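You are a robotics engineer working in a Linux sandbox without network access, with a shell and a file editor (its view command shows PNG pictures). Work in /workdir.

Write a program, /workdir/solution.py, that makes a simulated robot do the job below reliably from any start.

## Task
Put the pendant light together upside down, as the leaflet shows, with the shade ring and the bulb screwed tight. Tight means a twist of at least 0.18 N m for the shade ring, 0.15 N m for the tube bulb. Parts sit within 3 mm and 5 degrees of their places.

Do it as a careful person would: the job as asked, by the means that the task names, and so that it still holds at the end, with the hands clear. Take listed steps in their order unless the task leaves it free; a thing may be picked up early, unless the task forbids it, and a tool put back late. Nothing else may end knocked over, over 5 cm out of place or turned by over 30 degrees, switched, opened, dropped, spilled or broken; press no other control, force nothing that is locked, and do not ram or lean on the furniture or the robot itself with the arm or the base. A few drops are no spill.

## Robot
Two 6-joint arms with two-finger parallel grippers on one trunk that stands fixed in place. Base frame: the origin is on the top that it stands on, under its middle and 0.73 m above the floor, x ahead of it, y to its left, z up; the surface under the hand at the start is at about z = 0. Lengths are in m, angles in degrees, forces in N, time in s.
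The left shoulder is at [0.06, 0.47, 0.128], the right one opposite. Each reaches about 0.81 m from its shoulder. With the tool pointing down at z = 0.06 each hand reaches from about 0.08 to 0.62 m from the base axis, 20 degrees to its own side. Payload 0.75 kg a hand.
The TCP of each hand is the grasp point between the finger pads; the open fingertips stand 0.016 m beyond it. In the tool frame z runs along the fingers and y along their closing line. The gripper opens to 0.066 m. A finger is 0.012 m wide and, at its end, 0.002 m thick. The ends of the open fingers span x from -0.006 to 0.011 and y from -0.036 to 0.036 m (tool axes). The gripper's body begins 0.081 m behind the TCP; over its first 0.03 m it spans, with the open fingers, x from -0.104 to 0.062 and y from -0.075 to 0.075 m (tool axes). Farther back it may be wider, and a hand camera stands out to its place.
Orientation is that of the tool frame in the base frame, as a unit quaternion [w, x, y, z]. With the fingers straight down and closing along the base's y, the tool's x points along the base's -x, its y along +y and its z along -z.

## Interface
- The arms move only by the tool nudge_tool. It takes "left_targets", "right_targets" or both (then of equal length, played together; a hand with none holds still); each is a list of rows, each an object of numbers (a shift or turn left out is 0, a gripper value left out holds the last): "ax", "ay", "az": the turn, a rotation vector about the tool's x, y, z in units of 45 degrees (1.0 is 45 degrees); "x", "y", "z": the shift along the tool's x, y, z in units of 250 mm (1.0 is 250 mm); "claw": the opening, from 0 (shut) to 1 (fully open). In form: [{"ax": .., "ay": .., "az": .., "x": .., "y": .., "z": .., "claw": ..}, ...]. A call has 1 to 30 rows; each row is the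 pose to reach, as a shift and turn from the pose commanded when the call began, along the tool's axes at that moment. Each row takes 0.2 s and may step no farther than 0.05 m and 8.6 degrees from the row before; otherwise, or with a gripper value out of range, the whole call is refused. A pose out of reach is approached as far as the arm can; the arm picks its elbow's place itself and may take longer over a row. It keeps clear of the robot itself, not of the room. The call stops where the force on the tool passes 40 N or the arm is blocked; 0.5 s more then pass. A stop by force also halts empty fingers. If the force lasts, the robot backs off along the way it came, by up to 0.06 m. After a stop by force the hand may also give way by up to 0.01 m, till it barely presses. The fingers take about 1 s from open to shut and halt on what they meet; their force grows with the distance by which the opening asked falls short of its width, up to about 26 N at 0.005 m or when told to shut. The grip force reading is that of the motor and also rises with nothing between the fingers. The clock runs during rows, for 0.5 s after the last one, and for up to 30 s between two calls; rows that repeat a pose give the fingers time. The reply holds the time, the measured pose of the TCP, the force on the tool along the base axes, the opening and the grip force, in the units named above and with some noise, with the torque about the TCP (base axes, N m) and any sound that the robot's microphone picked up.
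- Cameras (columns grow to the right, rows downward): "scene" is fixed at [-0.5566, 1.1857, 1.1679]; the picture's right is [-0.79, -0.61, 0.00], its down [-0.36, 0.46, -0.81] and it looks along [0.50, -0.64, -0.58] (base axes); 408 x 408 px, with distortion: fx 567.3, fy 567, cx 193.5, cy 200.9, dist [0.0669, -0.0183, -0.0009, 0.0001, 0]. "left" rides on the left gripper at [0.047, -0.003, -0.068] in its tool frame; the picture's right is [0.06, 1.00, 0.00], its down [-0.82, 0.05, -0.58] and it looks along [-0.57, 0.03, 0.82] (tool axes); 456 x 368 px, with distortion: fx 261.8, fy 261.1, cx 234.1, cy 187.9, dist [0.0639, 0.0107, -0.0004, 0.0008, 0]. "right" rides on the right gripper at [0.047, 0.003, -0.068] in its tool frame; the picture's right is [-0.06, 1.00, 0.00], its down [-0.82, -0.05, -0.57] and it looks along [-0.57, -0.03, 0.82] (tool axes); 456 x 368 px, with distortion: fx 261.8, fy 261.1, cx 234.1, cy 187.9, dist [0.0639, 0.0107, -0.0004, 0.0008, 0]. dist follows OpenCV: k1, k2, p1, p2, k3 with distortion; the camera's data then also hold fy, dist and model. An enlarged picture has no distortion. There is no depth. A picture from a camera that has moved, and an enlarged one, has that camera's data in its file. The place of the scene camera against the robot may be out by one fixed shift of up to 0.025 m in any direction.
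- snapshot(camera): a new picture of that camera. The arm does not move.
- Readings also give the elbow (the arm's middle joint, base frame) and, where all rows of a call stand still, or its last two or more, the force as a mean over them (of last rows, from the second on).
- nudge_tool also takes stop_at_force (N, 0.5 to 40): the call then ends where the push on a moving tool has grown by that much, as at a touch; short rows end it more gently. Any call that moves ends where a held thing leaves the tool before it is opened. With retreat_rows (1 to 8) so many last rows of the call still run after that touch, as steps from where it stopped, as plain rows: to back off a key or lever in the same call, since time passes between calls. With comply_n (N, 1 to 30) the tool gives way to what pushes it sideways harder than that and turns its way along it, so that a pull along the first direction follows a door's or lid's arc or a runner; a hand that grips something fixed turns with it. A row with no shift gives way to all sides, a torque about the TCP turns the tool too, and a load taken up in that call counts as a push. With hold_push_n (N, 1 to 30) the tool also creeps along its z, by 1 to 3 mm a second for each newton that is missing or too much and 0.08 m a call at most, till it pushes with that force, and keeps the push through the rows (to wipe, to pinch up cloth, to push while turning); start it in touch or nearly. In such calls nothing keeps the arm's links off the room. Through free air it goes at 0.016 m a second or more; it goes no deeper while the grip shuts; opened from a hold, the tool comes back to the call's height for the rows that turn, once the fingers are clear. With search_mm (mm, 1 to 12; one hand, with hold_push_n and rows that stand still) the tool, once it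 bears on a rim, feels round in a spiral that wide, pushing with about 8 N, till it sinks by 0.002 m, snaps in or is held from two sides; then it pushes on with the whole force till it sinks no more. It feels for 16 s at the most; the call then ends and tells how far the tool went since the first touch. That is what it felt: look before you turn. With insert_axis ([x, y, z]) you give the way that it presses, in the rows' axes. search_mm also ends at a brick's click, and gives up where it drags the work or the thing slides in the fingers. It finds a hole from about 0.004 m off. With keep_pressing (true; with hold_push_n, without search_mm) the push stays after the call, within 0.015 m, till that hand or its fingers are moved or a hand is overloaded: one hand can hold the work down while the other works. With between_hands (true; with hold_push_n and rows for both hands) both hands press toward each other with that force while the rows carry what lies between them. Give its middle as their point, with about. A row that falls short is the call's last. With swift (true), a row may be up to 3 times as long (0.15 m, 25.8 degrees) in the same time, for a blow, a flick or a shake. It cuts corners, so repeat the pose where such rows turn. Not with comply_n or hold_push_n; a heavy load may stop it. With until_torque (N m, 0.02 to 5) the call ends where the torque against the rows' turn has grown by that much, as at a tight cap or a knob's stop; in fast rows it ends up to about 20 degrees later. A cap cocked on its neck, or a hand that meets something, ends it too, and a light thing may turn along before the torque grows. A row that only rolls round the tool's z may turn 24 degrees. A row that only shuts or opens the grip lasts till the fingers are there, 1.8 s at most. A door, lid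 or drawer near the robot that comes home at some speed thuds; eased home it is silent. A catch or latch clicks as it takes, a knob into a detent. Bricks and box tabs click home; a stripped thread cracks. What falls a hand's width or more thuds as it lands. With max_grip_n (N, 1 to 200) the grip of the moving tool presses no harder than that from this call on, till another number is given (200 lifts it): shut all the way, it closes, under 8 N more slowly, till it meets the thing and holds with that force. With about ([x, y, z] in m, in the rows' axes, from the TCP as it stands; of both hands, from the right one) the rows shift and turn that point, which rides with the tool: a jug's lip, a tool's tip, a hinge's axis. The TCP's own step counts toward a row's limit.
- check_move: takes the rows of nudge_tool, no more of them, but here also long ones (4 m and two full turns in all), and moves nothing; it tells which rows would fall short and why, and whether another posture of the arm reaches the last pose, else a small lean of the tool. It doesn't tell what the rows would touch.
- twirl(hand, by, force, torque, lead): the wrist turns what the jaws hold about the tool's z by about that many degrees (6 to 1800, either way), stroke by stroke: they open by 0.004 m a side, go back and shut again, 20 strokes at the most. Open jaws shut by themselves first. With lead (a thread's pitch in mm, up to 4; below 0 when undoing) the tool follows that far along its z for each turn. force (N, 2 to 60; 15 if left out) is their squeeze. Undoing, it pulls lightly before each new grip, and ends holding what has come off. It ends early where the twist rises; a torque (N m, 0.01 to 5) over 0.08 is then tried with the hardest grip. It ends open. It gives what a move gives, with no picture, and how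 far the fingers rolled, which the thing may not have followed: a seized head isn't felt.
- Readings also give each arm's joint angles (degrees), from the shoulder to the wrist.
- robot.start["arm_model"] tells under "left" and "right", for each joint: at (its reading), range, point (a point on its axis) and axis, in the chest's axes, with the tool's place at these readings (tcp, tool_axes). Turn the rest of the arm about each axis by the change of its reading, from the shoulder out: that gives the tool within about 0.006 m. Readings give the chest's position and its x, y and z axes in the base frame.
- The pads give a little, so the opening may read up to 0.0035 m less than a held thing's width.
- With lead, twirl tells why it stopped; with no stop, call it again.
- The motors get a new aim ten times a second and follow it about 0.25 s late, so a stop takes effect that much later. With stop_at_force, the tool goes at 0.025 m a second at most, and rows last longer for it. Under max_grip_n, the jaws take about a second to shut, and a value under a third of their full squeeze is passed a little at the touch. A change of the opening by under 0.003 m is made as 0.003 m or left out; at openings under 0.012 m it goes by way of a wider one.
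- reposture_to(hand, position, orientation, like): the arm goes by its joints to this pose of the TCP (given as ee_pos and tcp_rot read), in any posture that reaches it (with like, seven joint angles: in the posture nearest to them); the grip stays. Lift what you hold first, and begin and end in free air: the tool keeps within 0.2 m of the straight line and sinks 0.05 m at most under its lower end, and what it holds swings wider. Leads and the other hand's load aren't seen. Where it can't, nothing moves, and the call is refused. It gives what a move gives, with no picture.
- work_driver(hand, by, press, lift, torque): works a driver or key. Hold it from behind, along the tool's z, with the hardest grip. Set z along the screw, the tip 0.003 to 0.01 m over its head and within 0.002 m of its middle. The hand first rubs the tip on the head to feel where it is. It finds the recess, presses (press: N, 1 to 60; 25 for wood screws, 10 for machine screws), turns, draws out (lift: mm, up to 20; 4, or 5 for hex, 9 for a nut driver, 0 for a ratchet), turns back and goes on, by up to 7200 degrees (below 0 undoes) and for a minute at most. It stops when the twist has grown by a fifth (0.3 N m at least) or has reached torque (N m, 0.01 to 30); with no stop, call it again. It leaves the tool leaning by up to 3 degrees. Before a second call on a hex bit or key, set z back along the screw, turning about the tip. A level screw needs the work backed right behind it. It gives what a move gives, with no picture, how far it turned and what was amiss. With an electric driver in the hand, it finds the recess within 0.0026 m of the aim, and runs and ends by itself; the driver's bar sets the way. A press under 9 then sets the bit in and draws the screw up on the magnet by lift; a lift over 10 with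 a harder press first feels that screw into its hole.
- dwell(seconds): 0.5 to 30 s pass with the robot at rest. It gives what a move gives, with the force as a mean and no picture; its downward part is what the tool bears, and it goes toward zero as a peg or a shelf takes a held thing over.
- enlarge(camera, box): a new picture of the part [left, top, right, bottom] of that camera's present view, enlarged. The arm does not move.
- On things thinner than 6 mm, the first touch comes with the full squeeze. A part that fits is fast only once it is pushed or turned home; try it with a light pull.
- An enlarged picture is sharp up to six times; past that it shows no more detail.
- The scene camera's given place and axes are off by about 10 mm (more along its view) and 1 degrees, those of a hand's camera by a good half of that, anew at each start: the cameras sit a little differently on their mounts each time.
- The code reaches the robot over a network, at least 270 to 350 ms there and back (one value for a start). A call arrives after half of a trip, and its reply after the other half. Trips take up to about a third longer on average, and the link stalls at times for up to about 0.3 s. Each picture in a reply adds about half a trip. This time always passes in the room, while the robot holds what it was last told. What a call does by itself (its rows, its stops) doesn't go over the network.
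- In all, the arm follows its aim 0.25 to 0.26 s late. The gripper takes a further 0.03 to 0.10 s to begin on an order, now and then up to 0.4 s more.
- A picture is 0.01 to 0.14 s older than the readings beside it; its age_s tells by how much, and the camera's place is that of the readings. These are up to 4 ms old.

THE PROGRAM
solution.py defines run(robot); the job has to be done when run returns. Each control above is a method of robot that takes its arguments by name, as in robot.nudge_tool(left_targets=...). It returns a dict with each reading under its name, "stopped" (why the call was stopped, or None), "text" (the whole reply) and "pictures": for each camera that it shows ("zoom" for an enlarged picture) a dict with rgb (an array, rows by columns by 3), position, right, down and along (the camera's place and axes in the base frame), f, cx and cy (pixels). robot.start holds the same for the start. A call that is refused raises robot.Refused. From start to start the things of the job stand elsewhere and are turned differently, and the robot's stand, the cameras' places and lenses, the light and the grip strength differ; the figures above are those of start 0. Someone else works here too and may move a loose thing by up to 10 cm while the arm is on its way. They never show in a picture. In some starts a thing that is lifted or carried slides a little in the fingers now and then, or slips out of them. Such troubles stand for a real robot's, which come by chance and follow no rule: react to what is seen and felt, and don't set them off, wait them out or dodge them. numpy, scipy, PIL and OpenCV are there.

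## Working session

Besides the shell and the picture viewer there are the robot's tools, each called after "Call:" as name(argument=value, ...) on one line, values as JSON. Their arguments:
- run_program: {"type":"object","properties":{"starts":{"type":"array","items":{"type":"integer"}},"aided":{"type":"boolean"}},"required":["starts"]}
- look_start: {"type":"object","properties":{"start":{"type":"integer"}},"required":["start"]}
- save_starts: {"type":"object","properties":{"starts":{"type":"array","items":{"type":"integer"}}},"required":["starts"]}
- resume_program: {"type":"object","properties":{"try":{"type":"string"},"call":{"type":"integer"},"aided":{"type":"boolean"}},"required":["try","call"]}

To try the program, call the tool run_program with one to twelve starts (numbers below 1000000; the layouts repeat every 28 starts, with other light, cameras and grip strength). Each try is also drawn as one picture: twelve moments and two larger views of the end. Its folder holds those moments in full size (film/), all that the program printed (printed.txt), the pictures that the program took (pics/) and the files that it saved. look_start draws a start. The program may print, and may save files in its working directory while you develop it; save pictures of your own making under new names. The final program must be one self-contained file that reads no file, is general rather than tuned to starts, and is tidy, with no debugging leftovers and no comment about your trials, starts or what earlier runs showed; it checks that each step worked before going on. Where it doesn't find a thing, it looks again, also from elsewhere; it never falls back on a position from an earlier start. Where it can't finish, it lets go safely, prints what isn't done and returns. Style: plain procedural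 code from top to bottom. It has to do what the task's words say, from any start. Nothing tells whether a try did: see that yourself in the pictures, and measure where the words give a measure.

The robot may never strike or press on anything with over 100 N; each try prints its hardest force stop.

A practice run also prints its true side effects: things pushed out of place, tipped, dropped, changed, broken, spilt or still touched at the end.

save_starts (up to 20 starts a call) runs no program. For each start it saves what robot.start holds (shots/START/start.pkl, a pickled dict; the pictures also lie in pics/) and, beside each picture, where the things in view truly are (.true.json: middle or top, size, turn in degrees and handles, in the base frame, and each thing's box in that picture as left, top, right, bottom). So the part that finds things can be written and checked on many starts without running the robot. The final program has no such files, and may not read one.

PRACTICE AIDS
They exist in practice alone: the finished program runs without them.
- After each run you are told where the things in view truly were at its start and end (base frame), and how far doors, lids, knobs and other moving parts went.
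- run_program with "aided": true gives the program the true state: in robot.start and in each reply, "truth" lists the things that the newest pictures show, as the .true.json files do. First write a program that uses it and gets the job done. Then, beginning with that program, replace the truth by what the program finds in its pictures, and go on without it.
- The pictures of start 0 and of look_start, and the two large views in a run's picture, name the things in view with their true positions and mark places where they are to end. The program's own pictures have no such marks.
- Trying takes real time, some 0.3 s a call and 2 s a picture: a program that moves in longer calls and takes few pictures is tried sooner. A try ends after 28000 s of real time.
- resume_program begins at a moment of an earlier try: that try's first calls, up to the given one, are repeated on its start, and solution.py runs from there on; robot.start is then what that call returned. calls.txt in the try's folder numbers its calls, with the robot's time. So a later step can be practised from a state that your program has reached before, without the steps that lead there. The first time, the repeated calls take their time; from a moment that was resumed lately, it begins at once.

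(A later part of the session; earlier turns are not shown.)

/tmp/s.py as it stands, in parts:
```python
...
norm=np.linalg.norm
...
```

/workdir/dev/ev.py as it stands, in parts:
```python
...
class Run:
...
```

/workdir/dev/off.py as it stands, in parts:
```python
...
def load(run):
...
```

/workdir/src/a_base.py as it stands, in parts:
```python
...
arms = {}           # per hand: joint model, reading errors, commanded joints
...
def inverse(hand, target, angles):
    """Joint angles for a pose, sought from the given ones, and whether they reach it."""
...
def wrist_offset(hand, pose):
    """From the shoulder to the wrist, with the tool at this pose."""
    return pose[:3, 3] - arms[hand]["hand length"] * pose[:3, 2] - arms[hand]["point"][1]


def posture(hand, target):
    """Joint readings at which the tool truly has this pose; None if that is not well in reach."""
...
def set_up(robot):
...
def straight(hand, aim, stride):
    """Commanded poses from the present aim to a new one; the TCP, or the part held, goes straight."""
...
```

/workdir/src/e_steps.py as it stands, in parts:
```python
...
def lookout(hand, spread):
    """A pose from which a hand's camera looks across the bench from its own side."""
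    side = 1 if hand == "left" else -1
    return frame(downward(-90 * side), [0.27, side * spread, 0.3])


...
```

```bash
cd /workdir && head -16 runs/030_start34/trace.txt | cut -c1-200; python3 - <<'E'
import pickle,numpy as np
np.set_printoptions(precision=3,suppress=True,linewidth=200)
L=pickle.load(open('runs/030_start34/log.pkl','rb'))
for i in list(range(0,4))+list(range(18,34))+list(range(110,118)):
    n,k,r=L[i]
    if 'left_ee_pos' in r and ('left_targets' in k or i==0):
        rows=k.get('left_targets',[{}])
        print(i,n,len(rows),{a:round(b,2) for a,b in rows[-1].items()},r['left_ee_pos'],r['left_joint angles'],r['left_ft_force'],(r.get('stopped') or '')[:30])
print(L[1][2]['text'][:1500])
E
```

```text
  2    6   MOVE left [-373.1  -88.9 -256.4] [270. 440. 300.]
 20   36   claw left 0.025 w 0.0252 tcp [-367.5  362.2   43. ] true [ 0  0 77] t0
 22   39   claw left 0.045 w 0.0451 tcp [-367.7  362.1   42.8] true [ 0  0 77] t0
 24   41   claw left 0.066 w 0.0658 tcp [-367.9  360.2   42.8] true [ 0  0 77] t0
 28   50 STOP stopped in row 10 (left hand): the force on the tool passed its limit at 54 N (the readings are from after the stop); the commanded pose is now the measured one
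 28   52 TROUBLE s100 n137 RuntimeError: stopped in row 10 (left hand): the force on the tool passed its limit at 54 N (the readings are from after the stop); the commanded pose is now the measured on
 29   54   claw left 0.07210000000000001 w 0.0661 tcp [-312.7  355.    84.7] true [ 0  0 77] t0
 31   58   MOVE left [-262.4  -73.9  -69.9] [270. 440. 300.]
 32   59   claw right 0.025 w 0.0258 tcp [   3.  -430.6  299.1] true [ 0  0 77] t0
 34   62   claw right 0.045 w 0.0448 tcp [   3.1 -431.1  299.2] true [ 0  0 77] t0
 36   64   claw right 0.066 w 0.0658 tcp [   3.6 -430.4  299.2] true [ 0  0 77] t0
 48   86   claw left 0.025 w 0.0249 tcp [-255.7  375.2  231.2] true [ 0  0 77] t0
 50   88   claw left 0.045 w 0.0448 tcp [-255.6  375.2  231.2] true [ 0  0 77] t0
 52   91   claw left 0.066 w 0.0658 tcp [-255.6  375.2  231.2] true [ 0  0 77] t0
 55   97   MOVE left [-261.   -74.9  -68.7] [270. 440. 300.]
 57  100   MOVE left [-229.2   79.6 -137.9] [270. 290. 300.]
0 start 1 {} [0.3499, 0.0426, 0.2368] [55.8, 46.2, 0.0, 15.1, 0.1, 120.1, 55.4] [0.8, -0.5, 0.4] 
1 nudge_tool 28 {'x': 2.54, 'y': 1.7, 'z': 1.13, 'ax': -0.0, 'ay': 0.07, 'az': 1.74} [-0.1031, 0.351, 0.0437] [142.6, -16.1, 0.0, 145.3, 1.6, 52.3, 84.8] [2.5, -2.3, 5.7] 
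2 nudge_tool 4 {'x': 0.3, 'y': -0.3, 'z': 0.18, 'ax': 0.02, 'ay': -0.02, 'az': 0.25} [-0.1031, 0.3511, 0.0436] [142.6, -16.1, 0.0, 145.3, 1.6, 52.2, 84.8] [1.7, -3.0, 5.7] 
20 nudge_tool 1 {'x': -0.0, 'y': 0.0, 'z': 0.0, 'ax': -0.0, 'ay': 0.0, 'az': 0.0, 'claw': 0.38} [-0.1031, 0.3519, 0.043] [142.5, -15.9, 0.0, 145.3, 2.0, 52.2, 84.4] [-0.5, -0.1, 1.5] 
22 nudge_tool 1 {'x': -0.0, 'y': 0.0, 'z': 0.0, 'ax': -0.0, 'ay': 0.0, 'az': 0.0, 'claw': 0.68} [-0.1033, 0.3518, 0.0428] [142.6, -15.9, 0.0, 145.4, 2.0, 52.1, 84.5] [-0.4, -0.9, 0.8] 
24 nudge_tool 1 {'x': -0.0, 'y': 0.0, 'z': 0.0, 'ax': -0.0, 'ay': 0.0, 'az': 0.0, 'claw': 1} [-0.1035, 0.3499, 0.0428] [142.4, -15.7, 0.0, 145.1, 1.7, 52.0, 84.5] [0.6, -2.1, 2.3] 
27 nudge_tool 28 {'x': -0.18, 'y': 0.36, 'z': -0.1, 'ax': -0.28, 'ay': 2.65, 'az': -2.0} [-0.0617, 0.3596, 0.0531] [102.1, -4.0, 0.0, 144.5, 29.8, 74.7, 61.4] [-1.3, 1.7, 0.5] 
28 nudge_tool 28 {'x': 0.03, 'y': 0.18, 'z': -0.37, 'ax': 2.79, 'ay': -2.61, 'az': 0.26} [-0.0482, 0.3435, 0.0853] [78.2, 23.1, 0.0, 141.5, 42.0, 99.7, 57.8] [-0.3, -0.3, 2.6] stopped in row 10 (left hand):
29 nudge_tool 1 {'x': 0.0, 'y': 0.0, 'z': 0.0, 'ax': 0.0, 'ay': -0.0, 'az': 0.0, 'claw': 1} [-0.0481, 0.3446, 0.0847] [78.5, 22.9, 0.0, 141.6, 41.7, 99.5, 57.9] [-0.6, -2.3, 1.1] 
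30 nudge_tool 7 {'x': 0.36, 'y': 0.39, 'z': -0.01, 'ax': -0.0, 'ay': -0.02, 'az': 0.01} [-0.0499, 0.3499, 0.2131] [79.0, -5.0, 0.0, 139.3, 49.4, 120.4, 80.4] [0.2, 0.8, -2.7] 
31 nudge_tool 25 {'x': -0.58, 'y': 0.97, 'z': -0.8, 'ax': -0.12, 'ay': -2.18, 'az': 1.7} [0.0076, 0.3661, 0.2301] [60.2, -18.4, 0.0, 136.1, 36.6, 125.5, 49.4] [-1.4, 0.3, -2.4] 
112 nudge_tool 18 {'x': -1.69, 'y': 0.02, 'z': 0.31, 'ax': 0.01, 'ay': -0.07, 'az': -1.44} [0.3451, 0.1559, 0.0591] [51.2, 32.0, 0.0, 78.6, -7.3, 89.2, 58.8] [-4.0, 5.6, -0.2] 
114 nudge_tool 12 {'x': 0.01, 'y': 0.53, 'z': 0.46, 'ax': -0.41, 'ay': 0.26, 'az': -0.65} [0.3284, 0.2212, 0.0404] [46.2, 26.9, 0.0, 92.8, -6.2, 85.4, 73.6] [-3.4, 2.8, -0.1] stopped in row 10 (left hand):
115 nudge_tool 1 {'x': 0.0, 'y': 0.0, 'z': 0.0, 'ax': -0.0, 'ay': 0.0, 'az': 0.0, 'claw': 1} [0.3286, 0.2208, 0.0408] [46.2, 26.9, 0.0, 92.7, -6.2, 85.5, 73.5] [-3.7, 2.8, 0.2] 
116 nudge_tool 4 {'x': 0.0, 'y': 0.03, 'z': -0.22, 'ax': 0.02, 'ay': -0.01, 'az': 0.0} [0.3364, 0.2093, 0.084] [46.5, 25.9, 0.0, 85.3, -6.0, 94.1, 72.6] [0.4, 0.4, -2.5] 
117 nudge_tool 5 {'x': 0.01, 'y': 0.17, 'z': -0.36, 'ax': 0.0, 'ay': -0.0, 'az': -0.03} [0.3362, 0.2077, 0.1832] [46.6, 21.6, 0.0, 72.5, -6.4, 111.0, 71.7] [1.1, -0.2, -2.7] 
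t: 5.2
left_ee_pos: [-0.1031, 0.351, 0.0437]
left_tcp_rot: [-0.005, 0.476, 0.879, 0.015]
left_ft_force: [2.5, -2.3, 5.7]
left_ft_torque: [0.37, -0.06, -0.17]
left_grip_width: 0.0661
left_gripper_force: 0.0
left_joint angles: [142.6, -16.1, 0.0, 145.3, 1.6, 52.3, 84.8]
left_elbow: [0.0812, 0.4859, 0.433]
left hand out of reach, approached as far as the arm can: row 21 (row 21: the arm would meet the robot's body; short by 0.027 m and 3.0 degrees)
right_ee_pos: [0.4405, -0.3963, 0.2396]
right_tcp_rot: [-0.01, -0.001, 1.0, -0.002]
right_ft_force: [-0.7, 0.0, -0.4]
right_ft_torque: [0.0, -0.03, -0.03]
right_grip_width: 0.0661
right_gripper_force: 0.1
right_joint angles: [10.9, 6.4, 0.0, 79.9, 0.1, 95.0, 10.7]
right_elbow: [0.151, -0.452, 0.4201]
left joints allow a turn about the tool's z of: [70.0, 0.0]
chest position: [-0.0002, -0.0, 0.1279]
chest axes: [[1.0, 0.0, 0.0], [0.0, 1.0, 0.0], [0.0, 0.0, 1.0]]
```

View /workdir/runs/030_start34/film.png

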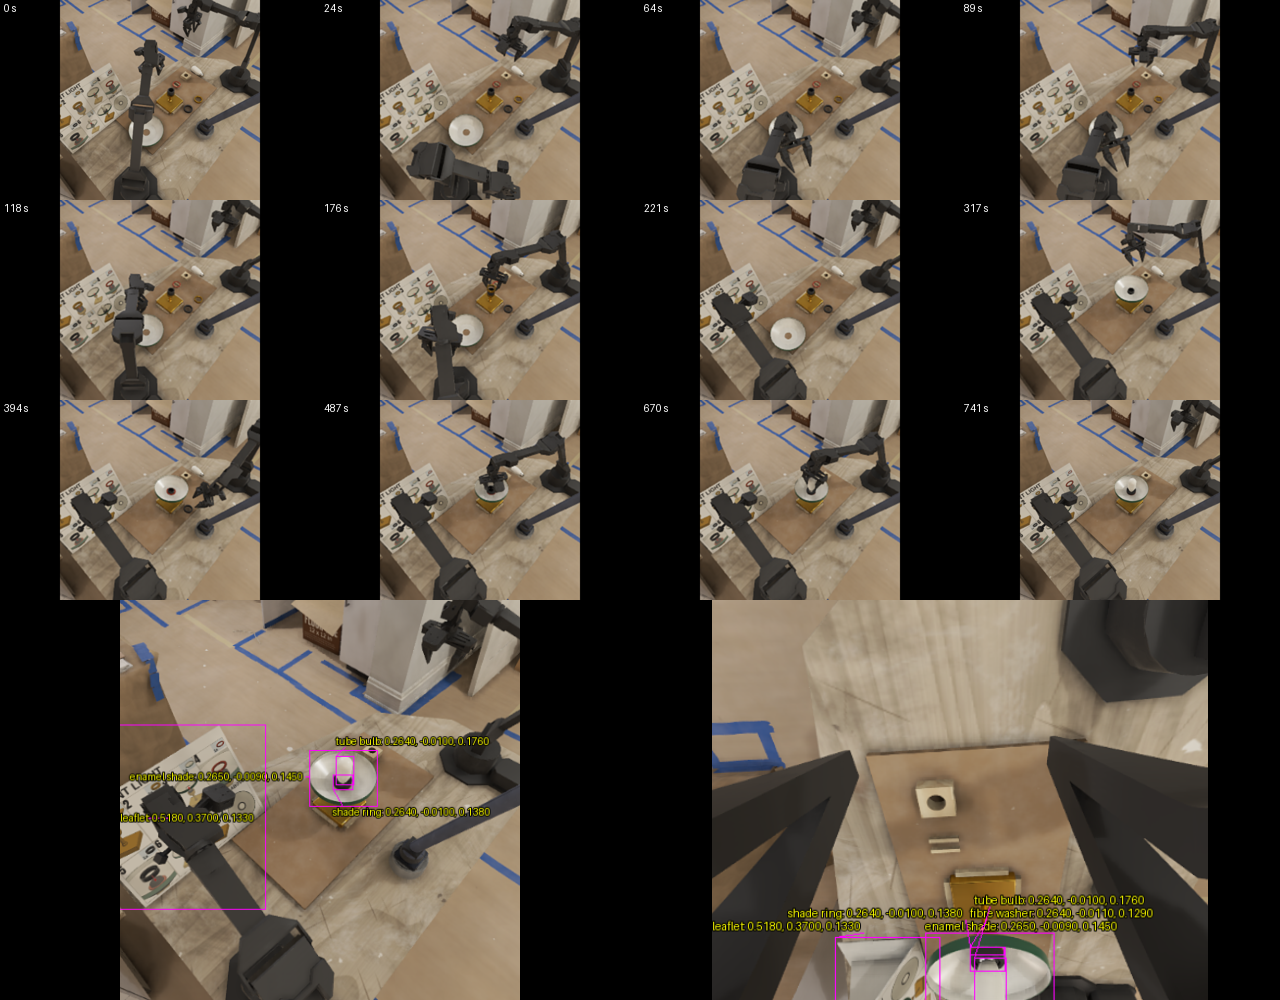

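```bash
cd /workdir && python3 - <<'E'
exec(open('dev/ev.py').read().split("if __name__")[0])
R=Run('030_start34');R.start=R.L[0][2]
print([k for k in R.L[1][2] if not k.startswith(('left_','right_'))])
set_up(R);h='left'
print(np.degrees(arms[h]['range']).T, np.degrees(arms[h]['aim']))
t=lookout(h,.44);goal=posture(h,t);print(np.degrees(goal))
aim=arms[h]['aim']
for p in straight(h,goal,0.03):
    aim,ok=inverse(h,p,aim);print(ok,np.degrees(aim),norm(wrist_offset(h,p))/arms[h]['reach']*99)
E
grep -l "out of reach" runs/0[23]*/log.pkl | tr '\n' ' '
```

```text
['stopped', 'text', 't', 'left hand out of reach, approached as far as the arm can', "left joints allow a turn about the tool's z of", 'chest position', 'chest axes', 'truth', 'pictures']
[[-175. -104.    2. -175. -105. -175.]
 [ 175.   70.  178.  175.  126.  175.]] [ 55.8  46.9  10.8   0.1 122.   55.4]
[  8.1 -26.  101.3  -0.  104.7 -81.9]
True [ 54.5  59.7 -18.4   0.1 138.5  47.7] 96.66097790631379
True [ 53.1  63.9 -30.4   0.  146.3  39.8] 93.45749294462126
True [ 51.4  66.4 -39.4   0.  152.7  31.7] 90.39399223504405
True [ 49.6  68.1 -46.7   0.  158.4  23.5] 87.48506697820699
True [ 47.5  69.1 -52.9  -0.  163.7  15. ] 84.74653022492758
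True [ 45.1  69.5 -58.2  -0.  168.5   6.2] 82.1953203785346
True [ 42.4  69.6 -62.8  -0.1 173.1  -3. ] 79.84931460975506
True [ 39.3  69.2 -66.7  -0.4 177.4 -12.8] 77.72703143232178
True [ 35.7  68.6 -70.1   0.8 181.4 -21.5] 75.84720641345723
True [ 31.6  67.7 -72.9   0.3 185.2 -32.6] 74.22823543077196
True [ 26.8  66.6 -75.2   0.2 188.5 -43.9] 72.88749685177758
True [ 21.3  65.4 -76.9   0.1 191.5 -55.8] 71.84058662510789
True [ 15.1  64.2 -78.1   0.1 194.  -68.4] 71.1005251197829
True [  8.1  63.  -78.8   0.2 195.9 -81.8] 70.67701557587323
runs/022_start0/log.pkl runs/025_start12/log.pkl runs/029_start27/log.pkl runs/030_start34/log.pkl 
```

```bash
cd /workdir && python3 - <<'E'
import pickle,glob,numpy as np
for r in ['022_start0','025_start12','029_start27']:
    L=pickle.load(open('runs/%s/log.pkl'%r,'rb'))
    for i,(n,k,x) in enumerate(L):
        for key in x:
            if 'out of reach' in key: print(r,i,key[:5],x[key],x[key.split()[0]+'_joint angles'])
E=[]
for f in glob.glob('shots/*/start.pkl'):
    s=pickle.load(open(f,'rb'));E.append((s['left_joint angles'][3],s['right_joint angles'][3],s['left_ee_pos']))
print(len(E),sorted(e[0] for e in E)[:8],sorted(e[1] for e in E)[:5])
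E
```

```text
022_start0 59 right row 1 (row 1: joint 6 at its end (1 is at the shoulder); short by 0.001 m and 4.0 degrees) [66.5, 31.9, 0.0, 47.6, -1.4, 99.2, 174.1]
022_start0 60 right row 1 (row 1: joint 6 at its end (1 is at the shoulder); short by 0.001 m and 4.0 degrees) [66.5, 31.9, 0.0, 47.6, -1.4, 99.2, 174.1]
025_start12 260 left  row 3 (row 3: joint 6 at its end (1 is at the shoulder); short by 0.002 m and 9.0 degrees) [60.8, 28.5, 0.0, 63.5, -1.8, 86.1, -174.8]
025_start12 261 left  row 1 (row 1: joint 6 at its end (1 is at the shoulder); short by 0.002 m and 9.0 degrees) [60.8, 28.5, 0.0, 63.5, -2.0, 86.1, -174.9]
025_start12 262 left  row 1 (row 1: joint 6 at its end (1 is at the shoulder); short by 0.001 m and 9.0 degrees) [60.9, 28.4, 0.0, 63.5, -2.3, 86.2, -174.9]
025_start12 263 left  row 1 (row 1: joint 6 at its end (1 is at the shoulder); short by 0.001 m and 9.0 degrees) [61.0, 28.4, 0.0, 63.5, -2.2, 86.2, -175.1]
025_start12 264 left  row 1 (row 1: joint 6 at its end (1 is at the shoulder); short by 0.001 m and 9.0 degrees) [61.0, 28.4, 0.0, 63.5, -2.2, 86.2, -175.1]
025_start12 265 left  row 1 (row 1: joint 6 at its end (1 is at the shoulder); short by 0.001 m and 9.0 degrees) [61.3, 28.4, 0.0, 63.5, -2.6, 86.2, -175.1]
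025_start12 266 left  row 1 (row 1: joint 6 at its end (1 is at the shoulder); short by 0.001 m and 9.0 degrees) [61.4, 28.4, 0.0, 63.5, -2.8, 86.2, -175.1]
025_start12 267 left  row 1 (row 1: joint 6 at its end (1 is at the shoulder); short by 0.002 m and 9.0 degrees) [61.6, 28.4, 0.0, 63.5, -3.2, 86.4, -175.1]
025_start12 268 left  row 1 (row 1: joint 6 at its end (1 is at the shoulder); short by 0.002 m and 9.0 degrees) [61.7, 28.4, 0.0, 63.5, -3.3, 86.4, -175.2]
025_start12 269 left  row 1 (row 1: joint 6 at its end (1 is at the shoulder); short by 0.002 m and 9.0 degrees) [61.8, 28.3, 0.0, 63.6, -3.4, 86.3, -175.2]
025_start12 270 left  row 1 (row 1: joint 6 at its end (1 is at the shoulder); short by 0.002 m and 9.0 degrees) [61.9, 28.3, 0.0, 63.6, -3.6, 86.2, -175.2]
025_start12 271 left  row 1 (row 1: joint 6 at its end (1 is at the shoulder); short by 0.001 m and 9.0 degrees) [62.2, 28.0, 0.0, 64.0, -4.0, 85.9, -175.2]
025_start12 272 left  row 1 (row 1: joint 6 at its end (1 is at the shoulder); short by 0.002 m and 9.0 degrees) [62.5, 27.7, 0.0, 64.4, -4.5, 85.7, -175.2]
025_start12 273 left  row 1 (row 1: joint 6 at its end (1 is at the shoulder); short by 0.002 m and 9.0 degrees) [62.7, 27.7, 0.0, 64.3, -4.7, 85.8, -175.2]
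025_start12 274 left  row 1 (row 1: joint 6 at its end (1 is at the shoulder); short by 0.002 m and 9.0 degrees) [62.9, 27.7, 0.0, 64.3, -5.0, 85.8, -175.2]
025_start12 275 left  row 1 (row 1: joint 6 at its end (1 is at the shoulder); short by 0.001 m and 9.0 degrees) [63.1, 27.7, 0.0, 64.3, -5.3, 85.8, -175.2]
025_start12 276 left  row 1 (row 1: joint 6 at its end (1 is at the shoulder); short by 0.002 m and 9.0 degrees) [63.4, 27.7, 0.0, 64.3, -5.6, 85.8, -175.3]
025_start12 277 left  row 1 (row 1: joint 6 at its end (1 is at the shoulder); short by 0.001 m and 9.0 degrees) [63.4, 27.7, 0.0, 64.3, -5.7, 85.8, -175.3]
025_start12 278 left  row 1 (row 1: joint 6 at its end (1 is at the shoulder); short by 0.002 m and 9.0 degrees) [63.8, 27.4, 0.0, 64.6, -6.2, 85.6, -175.3]
025_start12 279 left  row 1 (row 1: joint 6 at its end (1 is at the shoulder); short by 0.002 m and 9.0 degrees) [63.8, 27.3, 0.0, 64.8, -6.3, 85.4, -175.3]
025_start12 280 left  row 1 (row 1: joint 6 at its end (1 is at the shoulder); short by 0.002 m and 9.0 degrees) [64.1, 26.9, 0.0, 65.5, -6.8, 84.9, -175.3]
025_start12 281 left  row 1 (row 1: joint 6 at its end (1 is at the shoulder); short by 0.002 m and 9.0 degrees) [64.4, 26.9, 0.0, 65.4, -7.1, 85.0, -175.3]
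025_start12 282 left  row 1 (row 1: joint 6 at its end (1 is at the shoulder); short by 0.001 m and 9.0 degrees) [64.6, 26.9, 0.0, 65.4, -7.6, 85.0, -175.3]
025_start12 283 left  row 1 (row 1: joint 6 at its end (1 is at the shoulder); short by 0.002 m and 9.0 degrees) [64.6, 26.8, 0.0, 65.7, -7.6, 84.8, -175.3]
025_start12 284 left  row 1 (row 1: joint 6 at its end (1 is at the shoulder); short by 0.002 m and 9.0 degrees) [65.0, 26.6, 0.0, 65.9, -8.0, 84.7, -175.3]
025_start12 285 left  row 1 (row 1: joint 6 at its end (1 is at the shoulder); short by 0.002 m and 9.0 degrees) [65.0, 26.5, 0.0, 65.9, -8.1, 84.7, -175.3]
025_start12 286 left  row 1 (row 1: joint 6 at its end (1 is at the shoulder); short by 0.001 m and 9.0 degrees) [65.4, 26.1, 0.0, 66.6, -8.7, 84.2, -175.3]
025_start12 287 left  row 1 (row 1: joint 6 at its end (1 is at the shoulder); short by 0.001 m and 9.0 degrees) [65.5, 26.1, 0.0, 66.6, -8.9, 84.2, -175.2]
025_start12 288 left  row 1 (row 1: joint 6 at its end (1 is at the shoulder); short by 0.002 m and 9.0 degrees) [65.6, 26.0, 0.0, 66.8, -8.9, 84.1, -175.1]
025_start12 289 left  row 1 (row 1: joint 6 at its end (1 is at the shoulder); short by 0.001 m and 9.0 degrees) [65.9, 26.0, 0.0, 66.8, -9.4, 84.1, -175.2]
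025_start12 290 left  row 1 (row 1: joint 6 at its end (1 is at the shoulder); short by 0.002 m and 9.0 degrees) [66.0, 25.9, 0.0, 66.8, -9.6, 84.1, -175.2]
025_start12 291 left  row 1 (row 1: joint 6 at its end (1 is at the shoulder); short by 0.001 m and 9.0 degrees) [66.4, 25.6, 0.0, 67.4, -10.2, 83.8, -175.2]
025_start12 292 left  row 1 (row 1: joint 6 at its end (1 is at the shoulder); short by 0.002 m and 9.0 degrees) [66.5, 25.6, 0.0, 67.4, -10.3, 83.8, -175.2]
025_start12 293 left  row 1 (row 1: joint 6 at its end (1 is at the shoulder); short by 0.001 m and 9.0 degrees) [66.6, 25.5, 0.0, 67.5, -10.5, 83.7, -175.2]
025_start12 294 left  row 1 (row 1: joint 6 at its end (1 is at the shoulder); short by 0.002 m and 9.0 degrees) [66.8, 25.4, 0.0, 67.7, -10.7, 83.7, -175.2]
025_start12 295 left  row 1 (row 1: joint 6 at its end (1 is at the shoulder); short by 0.001 m and 9.0 degrees) [67.0, 25.3, 0.0, 68.0, -11.1, 83.6, -175.2]
025_start12 296 left  row 1 (row 1: joint 6 at its end (1 is at the shoulder); short by 0.002 m and 9.0 degrees) [67.4, 24.9, 0.0, 68.5, -11.7, 83.2, -175.2]
025_start12 297 left  row 1 (row 1: joint 6 at its end (1 is at the shoulder); short by 0.001 m and 9.0 degrees) [67.6, 24.8, 0.0, 68.7, -12.0, 83.1, -175.2]
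025_start12 298 left  row 1 (row 1: joint 6 at its end (1 is at the shoulder); short by 0.001 m and 9.0 degrees) [67.9, 24.6, 0.0, 69.0, -12.3, 82.9, -175.2]
025_start12 299 left  row 1 (row 1: joint 6 at its end (1 is at the shoulder); short by 0.001 m and 9.0 degrees) [68.0, 24.6, 0.0, 69.0, -12.6, 83.0, -175.2]
025_start12 300 left  row 1 (row 1: joint 6 at its end (1 is at the shoulder); short by 0.001 m and 9.0 degrees) [68.2, 24.6, 0.0, 69.0, -12.8, 83.0, -175.2]
025_start12 301 left  row 1 (row 1: joint 6 at its end (1 is at the shoulder); short by 0.002 m and 9.0 degrees) [68.4, 24.5, 0.0, 69.1, -13.1, 82.9, -175.3]
025_start12 302 left  row 1 (row 1: joint 6 at its end (1 is at the shoulder); short by 0.002 m and 9.0 degrees) [68.7, 24.3, 0.0, 69.6, -13.5, 82.6, -175.3]
025_start12 303 left  row 1 (row 1: joint 6 at its end (1 is at the shoulder); short by 0.002 m and 9.0 degrees) [68.9, 24.1, 0.0, 69.8, -13.9, 82.5, -175.3]
025_start12 304 left  row 1 (row 1: joint 6 at its end (1 is at the shoulder); short by 0.002 m and 9.0 degrees) [69.0, 24.0, 0.0, 70.0, -14.0, 82.4, -175.3]
025_start12 305 left  row 1 (row 1: joint 6 at its end (1 is at the shoulder); short by 0.001 m and 9.0 degrees) [69.3, 23.7, 0.0, 70.5, -14.5, 82.0, -175.3]
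025_start12 306 left  row 1 (row 1: joint 6 at its end (1 is at the shoulder); short by 0.001 m and 9.0 degrees) [69.3, 23.6, 0.0, 70.7, -14.6, 81.9, -175.2]
025_start12 307 left  row 1 (row 1: joint 6 at its end (1 is at the shoulder); short by 0.001 m and 9.0 degrees) [69.6, 23.6, 0.0, 70.8, -15.0, 81.9, -175.2]
025_start12 308 left  row 1 (row 1: joint 6 at its end (1 is at the shoulder); short by 0.002 m and 9.0 degrees) [69.9, 23.3, 0.0, 71.3, -15.4, 81.6, -175.2]
025_start12 309 left  row 1 (row 1: joint 6 at its end (1 is at the shoulder); short by 0.001 m and 9.0 degrees) [70.2, 23.2, 0.0, 71.6, -15.9, 81.5, -175.2]
025_start12 310 left  row 1 (row 1: joint 6 at its end (1 is at the shoulder); short by 0.002 m and 9.0 degrees) [70.3, 23.0, 0.0, 71.9, -16.0, 81.1, -175.2]
025_start12 311 left  row 1 (row 1: joint 6 at its end (1 is at the shoulder); short by 0.001 m and 9.0 degrees) [70.4, 22.9, 0.0, 72.0, -16.3, 81.1, -175.2]
025_start12 312 left  row 1 (row 1: joint 6 at its end (1 is at the shoulder); short by 0.001 m and 9.0 degrees) [70.5, 22.9, 0.0, 72.0, -16.4, 81.2, -175.2]
025_start12 313 left  row 1 (row 1: joint 6 at its end (1 is at the shoulder); short by 0.001 m and 9.0 degrees) [71.0, 22.6, 0.0, 72.7, -17.1, 80.7, -175.2]
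025_start12 314 left  row 1 (row 1: joint 6 at its end (1 is at the shoulder); short by 0.001 m and 9.0 degrees) [71.1, 22.3, 0.0, 73.0, -17.2, 80.3, -175.1]
025_start12 315 left  row 1 (row 1: joint 6 at its end (1 is at the shoulder); short by 0.002 m and 9.0 degrees) [71.3, 22.4, 0.0, 73.1, -17.5, 80.4, -175.1]
025_start12 316 left  row 1 (row 1: joint 6 at its end (1 is at the shoulder); short by 0.001 m and 9.0 degrees) [71.7, 22.1, 0.0, 73.5, -18.2, 80.1, -175.1]
025_start12 317 left  row 1 (row 1: joint 6 at its end (1 is at the shoulder); short by 0.002 m and 9.0 degrees) [71.7, 22.0, 0.0, 73.8, -18.2, 79.9, -175.1]
025_start12 318 left  row 1 (row 1: joint 6 at its end (1 is at the shoulder); short by 0.002 m and 9.0 degrees) [72.0, 21.9, 0.0, 73.9, -18.7, 79.8, -175.1]
025_start12 319 left  row 1 (row 1: joint 6 at its end (1 is at the shoulder); short by 0.001 m and 9.0 degrees) [72.3, 21.8, 0.0, 74.1, -19.1, 79.8, -175.1]
025_start12 320 left  row 1 (row 1: joint 6 at its end (1 is at the shoulder); short by 0.002 m and 9.0 degrees) [72.5, 21.4, 0.0, 74.8, -19.4, 79.2, -175.1]
025_start12 321 left  row 1 (row 1: joint 6 at its end (1 is at the shoulder); short by 0.001 m and 9.0 degrees) [72.7, 21.4, 0.0, 74.8, -19.6, 79.2, -175.1]
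025_start12 322 left  row 1 (row 1: joint 6 at its end (1 is at the shoulder); short by 0.001 m and 9.0 degrees) [73.0, 21.3, 0.0, 75.0, -20.1, 79.1, -175.1]
025_start12 323 left  row 1 (row 1: joint 6 at its end (1 is at the shoulder); short by 0.002 m and 9.0 degrees) [73.3, 21.2, 0.0, 75.3, -20.5, 79.0, -175.1]
025_start12 324 left  row 1 (row 1: joint 6 at its end (1 is at the shoulder); short by 0.001 m and 9.0 degrees) [73.4, 20.9, 0.0, 75.9, -20.7, 78.5, -175.1]
025_start12 325 left  row 1 (row 1: joint 6 at its end (1 is at the shoulder); short by 0.001 m and 9.0 degrees) [73.6, 20.9, 0.0, 75.9, -21.0, 78.6, -175.1]
025_start12 326 left  row 1 (row 1: joint 6 at its end (1 is at the shoulder); short by 0.001 m and 9.0 degrees) [73.8, 20.9, 0.0, 75.9, -21.3, 78.6, -175.1]
025_start12 327 left  row 1 (row 1: joint 6 at its end (1 is at the shoulder); short by 0.002 m and 9.0 degrees) [74.1, 20.7, 0.0, 76.3, -21.7, 78.4, -175.1]
025_start12 328 left  row 1 (row 1: joint 6 at its end (1 is at the shoulder); short by 0.001 m and 9.0 degrees) [74.5, 20.6, 0.0, 76.5, -22.2, 78.4, -175.2]
025_start12 329 left  row 1 (row 1: joint 6 at its end (1 is at the shoulder); short by 0.001 m and 9.0 degrees) [74.6, 20.4, 0.0, 77.0, -22.3, 78.0, -175.1]
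025_start12 330 left  row 1 (row 1: joint 6 at its end (1 is at the shoulder); short by 0.002 m and 9.0 degrees) [74.7, 20.4, 0.0, 77.0, -22.5, 78.0, -175.2]
025_start12 331 left  row 1 (row 1: joint 6 at its end (1 is at the shoulder); short by 0.001 m and 9.0 degrees) [75.2, 20.0, 0.0, 77.7, -23.1, 77.5, -175.2]
025_start12 332 left  row 1 (row 1: joint 6 at its end (1 is at the shoulder); short by 0.001 m and 9.0 degrees) [75.3, 20.0, 0.0, 77.8, -23.2, 77.5, -175.2]
025_start12 333 left  row 1 (row 1: joint 6 at its end (1 is at the shoulder); short by 0.001 m and 9.0 degrees) [75.6, 19.9, 0.0, 78.0, -23.5, 77.5, -175.2]
025_start12 334 left  row 1 (row 1: joint 6 at its end (1 is at the shoulder); short by 0.002 m and 9.0 degrees) [76.0, 19.8, 0.0, 78.3, -24.1, 77.4, -175.2]
025_start12 335 left  row 1 (row 1: joint 6 at its end (1 is at the shoulder); short by 0.002 m and 9.0 degrees) [76.4, 19.7, 0.0, 78.6, -24.5, 77.3, -175.2]
025_start12 336 left  row 1 (row 1: joint 6 at its end (1 is at the shoulder); short by 0.002 m and 9.0 degrees) [76.5, 19.6, 0.0, 78.8, -24.6, 77.2, -175.2]
025_start12 337 left  row 1 (row 1: joint 6 at its end (1 is at the shoulder); short by 0.001 m and 9.0 degrees) [76.8, 19.4, 0.0, 79.3, -25.1, 76.8, -175.2]
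025_start12 338 left  row 1 (row 1: joint 6 at its end (1 is at the shoulder); short by 0.001 m and 9.0 degrees) [76.9, 19.4, 0.0, 79.3, -25.2, 76.8, -175.2]
025_start12 339 left  row 1 (row 1: joint 6 at its end (1 is at the shoulder); short by 0.001 m and 9.0 degrees) [77.3, 19.1, 0.0, 79.9, -25.9, 76.5, -175.1]
025_start12 340 left  row 1 (row 1: joint 6 at its end (1 is at the shoulder); short by 0.002 m and 9.0 degrees) [77.6, 19.0, 0.0, 80.1, -26.2, 76.4, -175.1]
025_start12 341 left  row 1 (row 1: joint 6 at its end (1 is at the shoulder); short by 0.002 m and 9.0 degrees) [77.9, 18.9, 0.0, 80.4, -26.6, 76.3, -175.1]
025_start12 342 left  row 1 (row 1: joint 6 at its end (1 is at the shoulder); short by 0.001 m and 8.0 degrees) [78.2, 18.7, 0.0, 80.8, -26.9, 76.0, -175.1]
025_start12 343 left  row 1 (row 1: joint 6 at its end (1 is at the shoulder); short by 0.001 m and 8.0 degrees) [78.3, 18.7, 0.0, 80.9, -27.0, 76.0, -175.1]
025_start12 344 left  row 1 (row 1: joint 6 at its end (1 is at the shoulder); short by 0.002 m and 8.0 degrees) [79.2, 18.8, 0.0, 81.4, -26.9, 75.9, -175.1]
025_start12 345 left  row 1 (row 1: joint 6 at its end (1 is at the shoulder); short by 0.001 m and 8.0 degrees) [79.6, 18.6, 0.0, 81.9, -27.5, 75.7, -174.9]
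025_start12 346 left  row 1 (row 1: joint 6 at its end (1 is at the shoulder); short by 0.001 m and 8.0 degrees) [79.7, 18.6, 0.0, 81.9, -27.6, 75.7, -174.9]
025_start12 347 left  row 1 (row 1: joint 6 at its end (1 is at the shoulder); short by 0.001 m and 8.0 degrees) [79.9, 18.5, 0.0, 82.2, -27.8, 75.4, -174.9]
025_start12 348 left  row 1 (row 1: joint 6 at its end (1 is at the shoulder); short by 0.001 m and 8.0 degrees) [80.2, 18.4, 0.0, 82.5, -28.4, 75.3, -175.0]
025_start12 349 left  row 1 (row 1: joint 6 at its end (1 is at the shoulder); short by 0.001 m and 8.0 degrees) [80.4, 18.2, 0.0, 83.0, -28.7, 74.9, -175.0]
025_start12 350 left  row 1 (row 1: joint 6 at its end (1 is at the shoulder); short by 0.001 m and 8.0 degrees) [80.5, 18.1, 0.0, 83.1, -28.8, 74.9, -175.0]
025_start12 351 left  row 1 (row 1: joint 6 at its end (1 is at the shoulder); short by 0.001 m and 8.0 degrees) [81.1, 18.0, 0.0, 83.6, -29.7, 74.5, -174.8]
025_start12 352 left  row 1 (row 1: joint 6 at its end (1 is at the shoulder); short by 0.002 m and 8.0 degrees) [81.3, 18.0, 0.0, 83.8, -30.0, 74.5, -174.8]
025_start12 353 left  row 1 (row 1: joint 6 at its end (1 is at the shoulder); short by 0.002 m and 8.0 degrees) [81.5, 17.8, 0.0, 84.1, -30.2, 74.3, -174.7]
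025_start12 354 left  row 1 (row 1: joint 6 at its end (1 is at the shoulder); short by 0.002 m and 8.0 degrees) [81.8, 17.7, 0.0, 84.5, -30.7, 74.0, -174.7]
025_start12 355 left  row 1 (row 1: joint 6 at its end (1 is at the shoulder); short by 0.001 m and 8.0 degrees) [82.0, 17.6, 0.0, 84.7, -31.0, 74.0, -174.7]
025_start12 356 left  row 1 (row 1: joint 6 at its end (1 is at the shoulder); short by 0.001 m and 8.0 degrees) [82.1, 17.6, 0.0, 84.8, -31.3, 74.0, -174.7]
025_start12 357 left  row 1 (row 1: joint 6 at its end (1 is at the shoulder); short by 0.001 m and 8.0 degrees) [82.4, 17.5, 0.0, 85.2, -31.7, 73.7, -174.7]
025_start12 358 left  row 1 (row 1: joint 6 at its end (1 is at the shoulder); short by 0.001 m and 8.0 degrees) [82.7, 17.5, 0.0, 85.4, -32.2, 73.6, -174.7]
025_start12 359 left  row 1 (row 1: joint 6 at its end (1 is at the shoulder); short by 0.001 m and 8.0 degrees) [83.1, 17.4, 0.0, 85.8, -32.7, 73.5, -174.6]
025_start12 360 left  row 1 (row 1: joint 6 at its end (1 is at the shoulder); short by 0.001 m and 8.0 degrees) [83.2, 17.3, 0.0, 86.0, -32.9, 73.3, -174.7]
025_start12 361 left  row 1 (row 1: joint 6 at its end (1 is at the shoulder); short by 0.001 m and 8.0 degrees) [83.4, 17.3, 0.0, 86.2, -33.2, 73.3, -174.8]
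025_start12 362 left  row 1 (row 1: joint 6 at its end (1 is at the shoulder); short by 0.001 m and 8.0 degrees) [83.6, 17.3, 0.0, 86.3, -33.5, 73.3, -174.8]
025_start12 363 left  row 1 (row 1: joint 6 at its end (1 is at the shoulder); short by 0.002 m and 8.0 degrees) [83.9, 17.2, 0.0, 86.7, -34.0, 73.1, -174.8]
025_start12 364 left  row 1 (row 1: joint 6 at its end (1 is at the shoulder); short by 0.002 m and 8.0 degrees) [84.2, 17.0, 0.0, 87.2, -34.6, 72.8, -174.8]
025_start12 365 left  row 1 (row 1: joint 6 at its end (1 is at the shoulder); short by 0.001 m and 8.0 degrees) [84.6, 16.8, 0.0, 87.7, -35.1, 72.5, -174.7]
025_start12 366 left  row 1 (row 1: joint 6 at its end (1 is at the shoulder); short by 0.001 m and 8.0 degrees) [84.7, 16.8, 0.0, 88.0, -35.4, 72.3, -174.7]
025_start12 367 left  row 1 (row 1: joint 6 at its end (1 is at the shoulder); short by 0.001 m and 8.0 degrees) [84.9, 16.7, 0.0, 88.1, -35.6, 72.3, -174.7]
025_start12 368 left  row 1 (row 1: joint 6 at its end (1 is at the shoulder); short by 0.002 m and 8.0 degrees) [85.1, 16.6, 0.0, 88.5, -35.9, 72.0, -174.7]
025_start12 369 left  row 1 (row 1: joint 6 at its end (1 is at the shoulder); short by 0.001 m and 8.0 degrees) [85.5, 16.5, 0.0, 88.9, -36.6, 71.8, -174.7]
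025_start12 370 left  row 1 (row 1: joint 6 at its end (1 is at the shoulder); short by 0.002 m and 8.0 degrees) [85.8, 16.4, 0.0, 89.3, -37.1, 71.6, -174.7]
025_start12 371 left  row 1 (row 1: joint 6 at its end (1 is at the shoulder); short by 0.002 m and 8.0 degrees) [85.9, 16.4, 0.0, 89.4, -37.1, 71.6, -174.8]
025_start12 372 left  row 1 (row 1: joint 6 at its end (1 is at the shoulder); short by 0.001 m and 8.0 degrees) [86.3, 16.2, 0.0, 89.9, -37.6, 71.3, -174.7]
025_start12 373 left  row 1 (row 1: joint 6 at its end (1 is at the shoulder); short by 0.002 m and 8.0 degrees) [86.5, 16.2, 0.0, 89.9, -37.6, 71.3, -174.7]
025_start12 374 left  row 1 (row 1: joint 6 at its end (1 is at the shoulder); short by 0.001 m and 8.0 degrees) [86.9, 16.2, 0.0, 90.2, -38.0, 71.3, -174.8]
025_start12 375 left  row 1 (row 1: joint 6 at its end (1 is at the shoulder); short by 0.001 m and 8.0 degrees) [87.4, 16.2, 0.0, 90.6, -38.7, 71.3, -174.7]
025_start12 376 left  row 1 (row 1: joint 6 at its end (1 is at the shoulder); short by 0.001 m and 8.0 degrees) [87.7, 16.1, 0.0, 90.9, -38.8, 71.1, -174.7]
025_start12 377 left  row 1 (row 1: joint 6 at its end (1 is at the shoulder); short by 0.002 m and 8.0 degrees) [88.2, 16.0, 0.0, 91.2, -39.1, 71.1, -174.7]
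025_start12 378 left  row 1 (row 1: joint 6 at its end (1 is at the shoulder); short by 0.002 m and 8.0 degrees) [89.2, 15.9, 0.0, 92.0, -39.1, 70.6, -174.7]
025_start12 379 left  row 1 (row 1: joint 6 at its end (1 is at the shoulder); short by 0.002 m and 8.0 degrees) [89.6, 15.9, 0.0, 92.3, -39.2, 70.5, -174.7]
025_start12 380 left  row 1 (row 1: joint 6 at its end (1 is at the shoulder); short by 0.001 m and 8.0 degrees) [92.7, 18.6, 0.0, 94.2, -35.6, 68.9, -176.1]
029_start27 326 right row 4 (row 4: the arm would meet the robot's body; short by 0.004 m and 0.0 degrees) [11.2, -16.2, 0.0, 153.1, 19.1, 42.2, 83.2]
28 [18.5, 22.1, 26.5, 27.3, 32.6, 33.1, 34.4, 35.4] [45.8, 61.6, 68.4, 72.9, 74.8]
```

```bash
cd /workdir && python3 - <<'E'
import pickle,glob,numpy as np
L=pickle.load(open('runs/030_start31/log.pkl','rb'))
for i in range(272,284):
    n,k,r=L[i]
    print(i,n,[a for a in k][:1],r.get('right_ee_pos'),r.get('right_joint angles'))
E
awk '/PICK .* bulb/{p=1} p' runs/030_start20/trace.txt | cut -c1-190 | head -44
```

```text
272 snapshot ['camera'] None None
273 nudge_tool ['left_targets'] [0.2816, -0.4465, 0.3043] [9.0, -26.7, 0.0, 101.1, -3.3, 101.2, -83.2]
274 nudge_tool ['left_targets'] [0.2816, -0.4465, 0.3043] [9.0, -26.7, 0.0, 101.1, -3.3, 101.2, -83.2]
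275 snapshot ['camera'] None None
276 nudge_tool ['left_targets'] [0.2816, -0.4465, 0.3043] [9.0, -26.7, 0.0, 101.1, -3.3, 101.2, -83.2]
277 nudge_tool ['right_targets'] [0.2341, -0.0011, 0.2178] [69.6, -1.5, 0.0, 110.9, 0.7, 14.8, -6.2]
278 nudge_tool ['right_targets'] [0.2339, -0.0008, 0.2181] [69.6, -1.5, 0.0, 110.8, 0.7, 14.8, -6.1]
279 nudge_tool ['right_targets'] [0.2841, -0.4436, 0.2977] [9.6, -25.9, 0.0, 101.8, -3.4, 100.6, -82.6]
280 nudge_tool ['left_targets'] [0.2846, -0.4439, 0.298] [9.6, -25.6, 0.0, 101.6, -3.4, 100.9, -82.7]
281 nudge_tool ['left_targets'] [0.2849, -0.4438, 0.2982] [9.6, -25.6, 0.0, 101.5, -3.4, 100.9, -82.7]
282 snapshot ['camera'] None None
283 nudge_tool ['left_targets'] [0.2851, -0.4439, 0.2986] [9.5, -25.6, 0.0, 101.4, -3.4, 100.9, -82.7]
 80  153 PICK right bulb False
 83  160   again bulb s100 n65 [ -17.  -355.3   24.4] t89 true [ -15 -354   22] t90
 85  162   again bulb s98 n70 [ -16.1 -355.8   23.5] t90 true [ -15 -354   22] t90
 92  172   claw right 0 w 0.0403 tcp [ -15.9 -356.6   21.3] true [ -14 -355   21] t90
 95  176   hold bulb s82 n74 [-57.1   0.1   0.8] lean 90.9 side -0.3 | [ -15.2 -355.8   83.9] t89 true [ -16 -355   86] t90
101  190   claw right 0.062 w 0.0624 tcp [  50.1 -396.4   21.8] true [  49 -394   21] t90
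103  194 laid [  47.7 -395.    23. ] t90 true [  49 -394   21] t90
106  202 socket left s72 n44 [0.2 0.5 1.1]
106  202 PICK left shade True
109  208   again shade s100 n70 [ -3.8 234.8  34.1] t0 true [ -5 235  34] t0
111  210   again shade s100 n69 [ -3.1 234.5  34.2] t0 true [ -5 235  34] t0
117  218   claw left 0 w 0.0023 tcp [ 22.8 324.4  59.4] true [ -5 237  34] t0
120  221   hold shade s100 n36 [  1.6 -92.   50.8] lean 0.3 side -0.1 | [  0.7 234.3  89.1] t0 true [ -1 234  92] t1
124  228   hold shade s100 n36 [  1.6 -92.   50.8] lean 0.3 side -0.1 | [ -0.9   1.9 185.8] t0 true [ -1   4 186] t1
124  228   down True [ -1.6   3.2 185.3] t0 true [ -1   4 186] t1
128  234   lowered [ -0.   -0.2 172.2] t0 true [  1   0 174] t1 F [0.1, 0.0, 0.0]
129  234   hold shade s100 n36 [  1.6 -92.   50.8] lean 0.3 side -0.1 | [ -0.   -0.2 172.2] t0 true [  1   0 174] t1
129  234   down True [  0.4  -1.2 172.6] t0 true [  1   0 174] t1
136  242   lowered [ -1.3   0.  146.6] t1 true [ -1   1 149] t1 F [0.8, -1.6, -1.0]
137  242   hold shade s95 n22 [  1.6 -92.   50.8] lean 0.3 side -0.1 | [ -1.3   0.  146.6] t1 true [ -1   1 148] t1
138  244   claw left 0.026 w 0.0265 tcp [ 79.   43.7 175.3] true [ -1   1 146] t0
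139  246   MOVE left [ 0.6 -1.7  6.1] [291.3  83.3 206.6]
141  248 SEAT shade s81 n82 z-1.5 true [ -1   1 146] t0
145  259 socket right s100 n51 [-2.4 -1.1  2.1]
145  259 PICK right washer True
148  265   again washer s81 n94 [  58.5 -140.9   24.6] t0 true [  60 -140   22] t0
150  267   again washer s86 n89 [  58.1 -140.7   24.9] t0 true [  60 -140   22] t0
153  273   claw right 0 w 0.0512 tcp [  66.6 -140.8   29.8] true [  60 -140   22] t0
156  277   hold washer s96 n81 [ 1.3 -0.1 11.4] lean 32.4 side -0.0 | [  84.2 -147.7   83.9] t2 true [  85 -148   84] t0
160  284   hold washer s100 n85 [-0.  -0.1 14.4] lean 33.0 side 0.1 | [  1.8   0.2 163.1] t1 true [  3  -1 161] t2
160  284   down True [  2.2  -0.3 161.5] t1 true [  3  -1 161] t2
166  292   lowered [  0.5   0.  152.9] t1 true [  1   0 155] t3 F [-0.9, -0.6, 0.8]
167  292   hold washer s100 n85 [-0.  -0.1 14.4] lean 33.0 side 0.1 | [  0.5   0.  152.9] t1 true [  1   0 155] t3
167  292   down True [  0.9   0.3 154.5] t1 true [  1   0 155] t3
178  304   lowered [  0.4  -0.6 132.7] t1 true [  1  -1 133] t3 F [-0.1, 0.9, 2.4]
179  304   hold washer s100 n37 [-0.  -0.1 14.4] lean 33.0 side 0.1 | [  0.4  -0.6 132.7] t1 true [  1  -1 133] t3
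180  306   claw right 0.066 w 0.066 tcp [  5.6  -6.2 141. ] true [  1  -1 129] t0
184  314 SEAT washer s95 n94 z-0.0 true [  0  -1 129] t0
188  326 socket left s80 n34 [-0.2  0.7  1.5]
192  337 socket right s97 n47 [-2.1 -0.6  4. ]
192  337 PICK right ring True
195  342   again ring s76 n73 [ -90.  -120.3   24.9] t0 true [ -89 -119   19] t0
197  344   again ring s77 n85 [ -90.4 -120.    24.6] t0 true [ -89 -119   19] t0
201  351   claw right 0 w 0.0523 tcp [ -87.1 -124.4   30.3] true [ -87 -119   19] t0
```

```bash
cd /workdir && echo == 20; awk '/PICK .* bulb True/{p=1} p' runs/030_start20/trace.txt | cut -c1-150 | sed -n 4,36p; echo == 29; grep -B5 -A2 -E "TROUBLE" runs/030_start29/trace.txt | cut -c1-150
```

```text
== 20
307  545   claw right 0 w 0.0403 tcp [  48.  -402.6   20.1] true [  47 -394   21] t90
310  548   hold bulb s90 n89 [53.4 -0.3 40.5] lean -53.0 side 0.1 | [  49.  -418.6   79.8] t88 true [  48 -422   82] t90
314  558   hold bulb s66 n62 [53.9 -0.8 44.4] lean -52.7 side 1.1 | [  0.4   3.  221.5] t1 true [  0  -1 223] t1
314  558   down False [  0.4   3.  221.5] t1 true [  0  -1 223] t1
321  567   lowered [ -0.5   1.9 207.4] t1 true [  0  -2 209] t2 F [0.3, 0.8, 1.9]
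322  567   hold bulb s66 n62 [52.  -0.8 48.7] lean -47.2 side 1.0 | [ -0.8   1.1 206.1] t5 true [  0  -2 209] t2
322  567   down False [ -0.8   1.1 206.1] t5 true [  0  -2 209] t2
338  591   lowered [ -1.8  -2.2 192.8] t7 true [ -2  -5 195] t0 F [1.3, 4.4, 2.7]
339  591   hold bulb s64 n59 [54.5 -0.3 41.6] lean -55.2 side 0.4 | [ -1.6  -1.8 195.3] t2 true [ -2  -5 195] t0
340  595   MOVE right [-0.5 -0.4  6.9] [205.2  32.9 237.9]
343  598   hold bulb none [54.5 -0.3 41.6] lean -55.2 side 0.4 | [ -35.5 -129.1  240. ] t1 true [ -36 -132  240] t1
343  598 TROUBLE none RuntimeError: the bulb doesn't go on ['fit_part', 'transfer', 'put_on']
350  613   claw right 0.062 w 0.0624 tcp [ -63.2 -202.9   31.2] true [ -74 -191   33] t90
352  617 laid [ -76.  -193.4   35.6] t89 true [ -74 -191   33] t90
353  619   claw right 0.0684 w 0.066 tcp [ -47.2 -221.3  201.4] true [ -74 -191   33] t90
357  629 socket left s90 n55 [-0.8  0.8  2. ]
361  640 socket right s95 n65 [-3.8 -3.   2.3]
361  640 PICK right bulb True
364  647   again bulb s100 n111 [ -76.2 -194.    33.4] t87 true [ -74 -191   33] t90
366  649   again bulb s98 n116 [ -76.8 -193.4   33.3] t87 true [ -74 -191   33] t90
371  657   claw right 0 w 0.0403 tcp [ -63.8 -198.6   31.8] true [ -74 -191   33] t90
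374  661   hold bulb s91 n86 [53.3 -0.5 41.5] lean -52.4 side 0.4 | [ -53.6 -209.    90.6] t87 true [ -54 -211   94] t90
378  670   hold bulb s66 n63 [53.3 -0.5 41.5] lean -52.4 side 0.4 | [ -0.8  -0.6 222.1] t0 true [  0  -4 222] t3
378  670   down False [ -0.8  -0.6 222.1] t0 true [  0  -4 222] t3
384  678   lowered [ -0.4   0.1 207.7] t0 true [  0  -3 209] t3 F [0.0, 0.0, 2.0]
385  678   hold bulb s68 n65 [54.6 -0.5 36.1] lean -58.4 side 0.6 | [ -0.3   0.7 209.7] t6 true [  0  -3 209] t3
385  678   down False [ -0.3   0.7 209.7] t6 true [  0  -3 209] t3
396  694   lowered [  2.1   5.  188.4] t6 true [  2   1 188] t3 F [-0.7, -2.4, 1.4]
397  694   hold bulb s65 n61 [53.2 -0.5 42.4] lean -51.6 side 0.4 | [  2.1   4.3 186. ] t1 true [  2   1 188] t3
398  697   claw right 0.062 w 0.0624 tcp [  1.    3.7 195.9] true [  0   0 187] t0
402  707 SEAT bulb s91 n142 z+9.8 true [  0   0 187] t0
407  718   claw left 0 w 0.0411 tcp [  0.6   0.8 189.8] true [  0   0 187] t0
413  730   claw left 0.056 w 0.0559 tcp [ -1.1   1.4 185. ] true [  0   0 184] t0
== 29
 58  126 PICK left collar True
 61  130   again collar s100 n96 [ 14.6 116.3  22.9] t0 true [ 17 115  18] t0
 63  133   again collar s82 n87 [ 13.6 116.   20.2] t0 true [ 17 115  18] t0
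 69  142   claw left 0 w 0.0511 tcp [ 15.3 119.   29.4] true [ 17 115  18] t0
 72  146   hold collar none [ 0.6  0.  17.1] lean 15.1 side 0.1 | [ 16.1 124.5  80.8] t0 true [ 17 125  18] t0
 72  146 TROUBLE none RuntimeError: the collar is not seen in the fingers ['fit_part', 'transfer', 'pick_up']
 73  146 STOP stopped in row 1 (left hand): the held thing left the tool; the commanded pose is now the measured one
 74  150   claw left 0.026 w 0.0259 tcp [ 16.6 129.   96.4] true [ 17 125  18] t0
--
317  581   again bulb s99 n115 [ 118.4 -375.3   22.9] t86 true [ 114 -375   21] t90
320  586   claw right 0 w 0.0403 tcp [ 117.3 -382.1   20.1] true [ 114 -375   21] t90
323  590   hold bulb s74 n91 [52.5 -0.6 41.4] lean -57.4 side 0.4 | [ 113.3 -398.1   75.8] t89 true [ 105 -403   77] t93
327  601   hold bulb s71 n92 [52.3 -0.1 42.5] lean -59.7 side 0.1 | [  0.8   2.8 222.4] t2 true [  0   1 224] t5
327  601   down False [  0.8   2.8 222.4] t2 true [  0   1 224] t5
327  601 TROUBLE none RuntimeError: the bulb sits badly in the fingers ['fit_part', 'transfer', 'put_on', 'fitting_pose']
328  604   MOVE right [-0.3 -0.4  6.9] [310.2 -14.2 254.1]
332  615   MOVE right [-1.2  1.7  6.1] [ 240.2 -215.4   43.8]
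```

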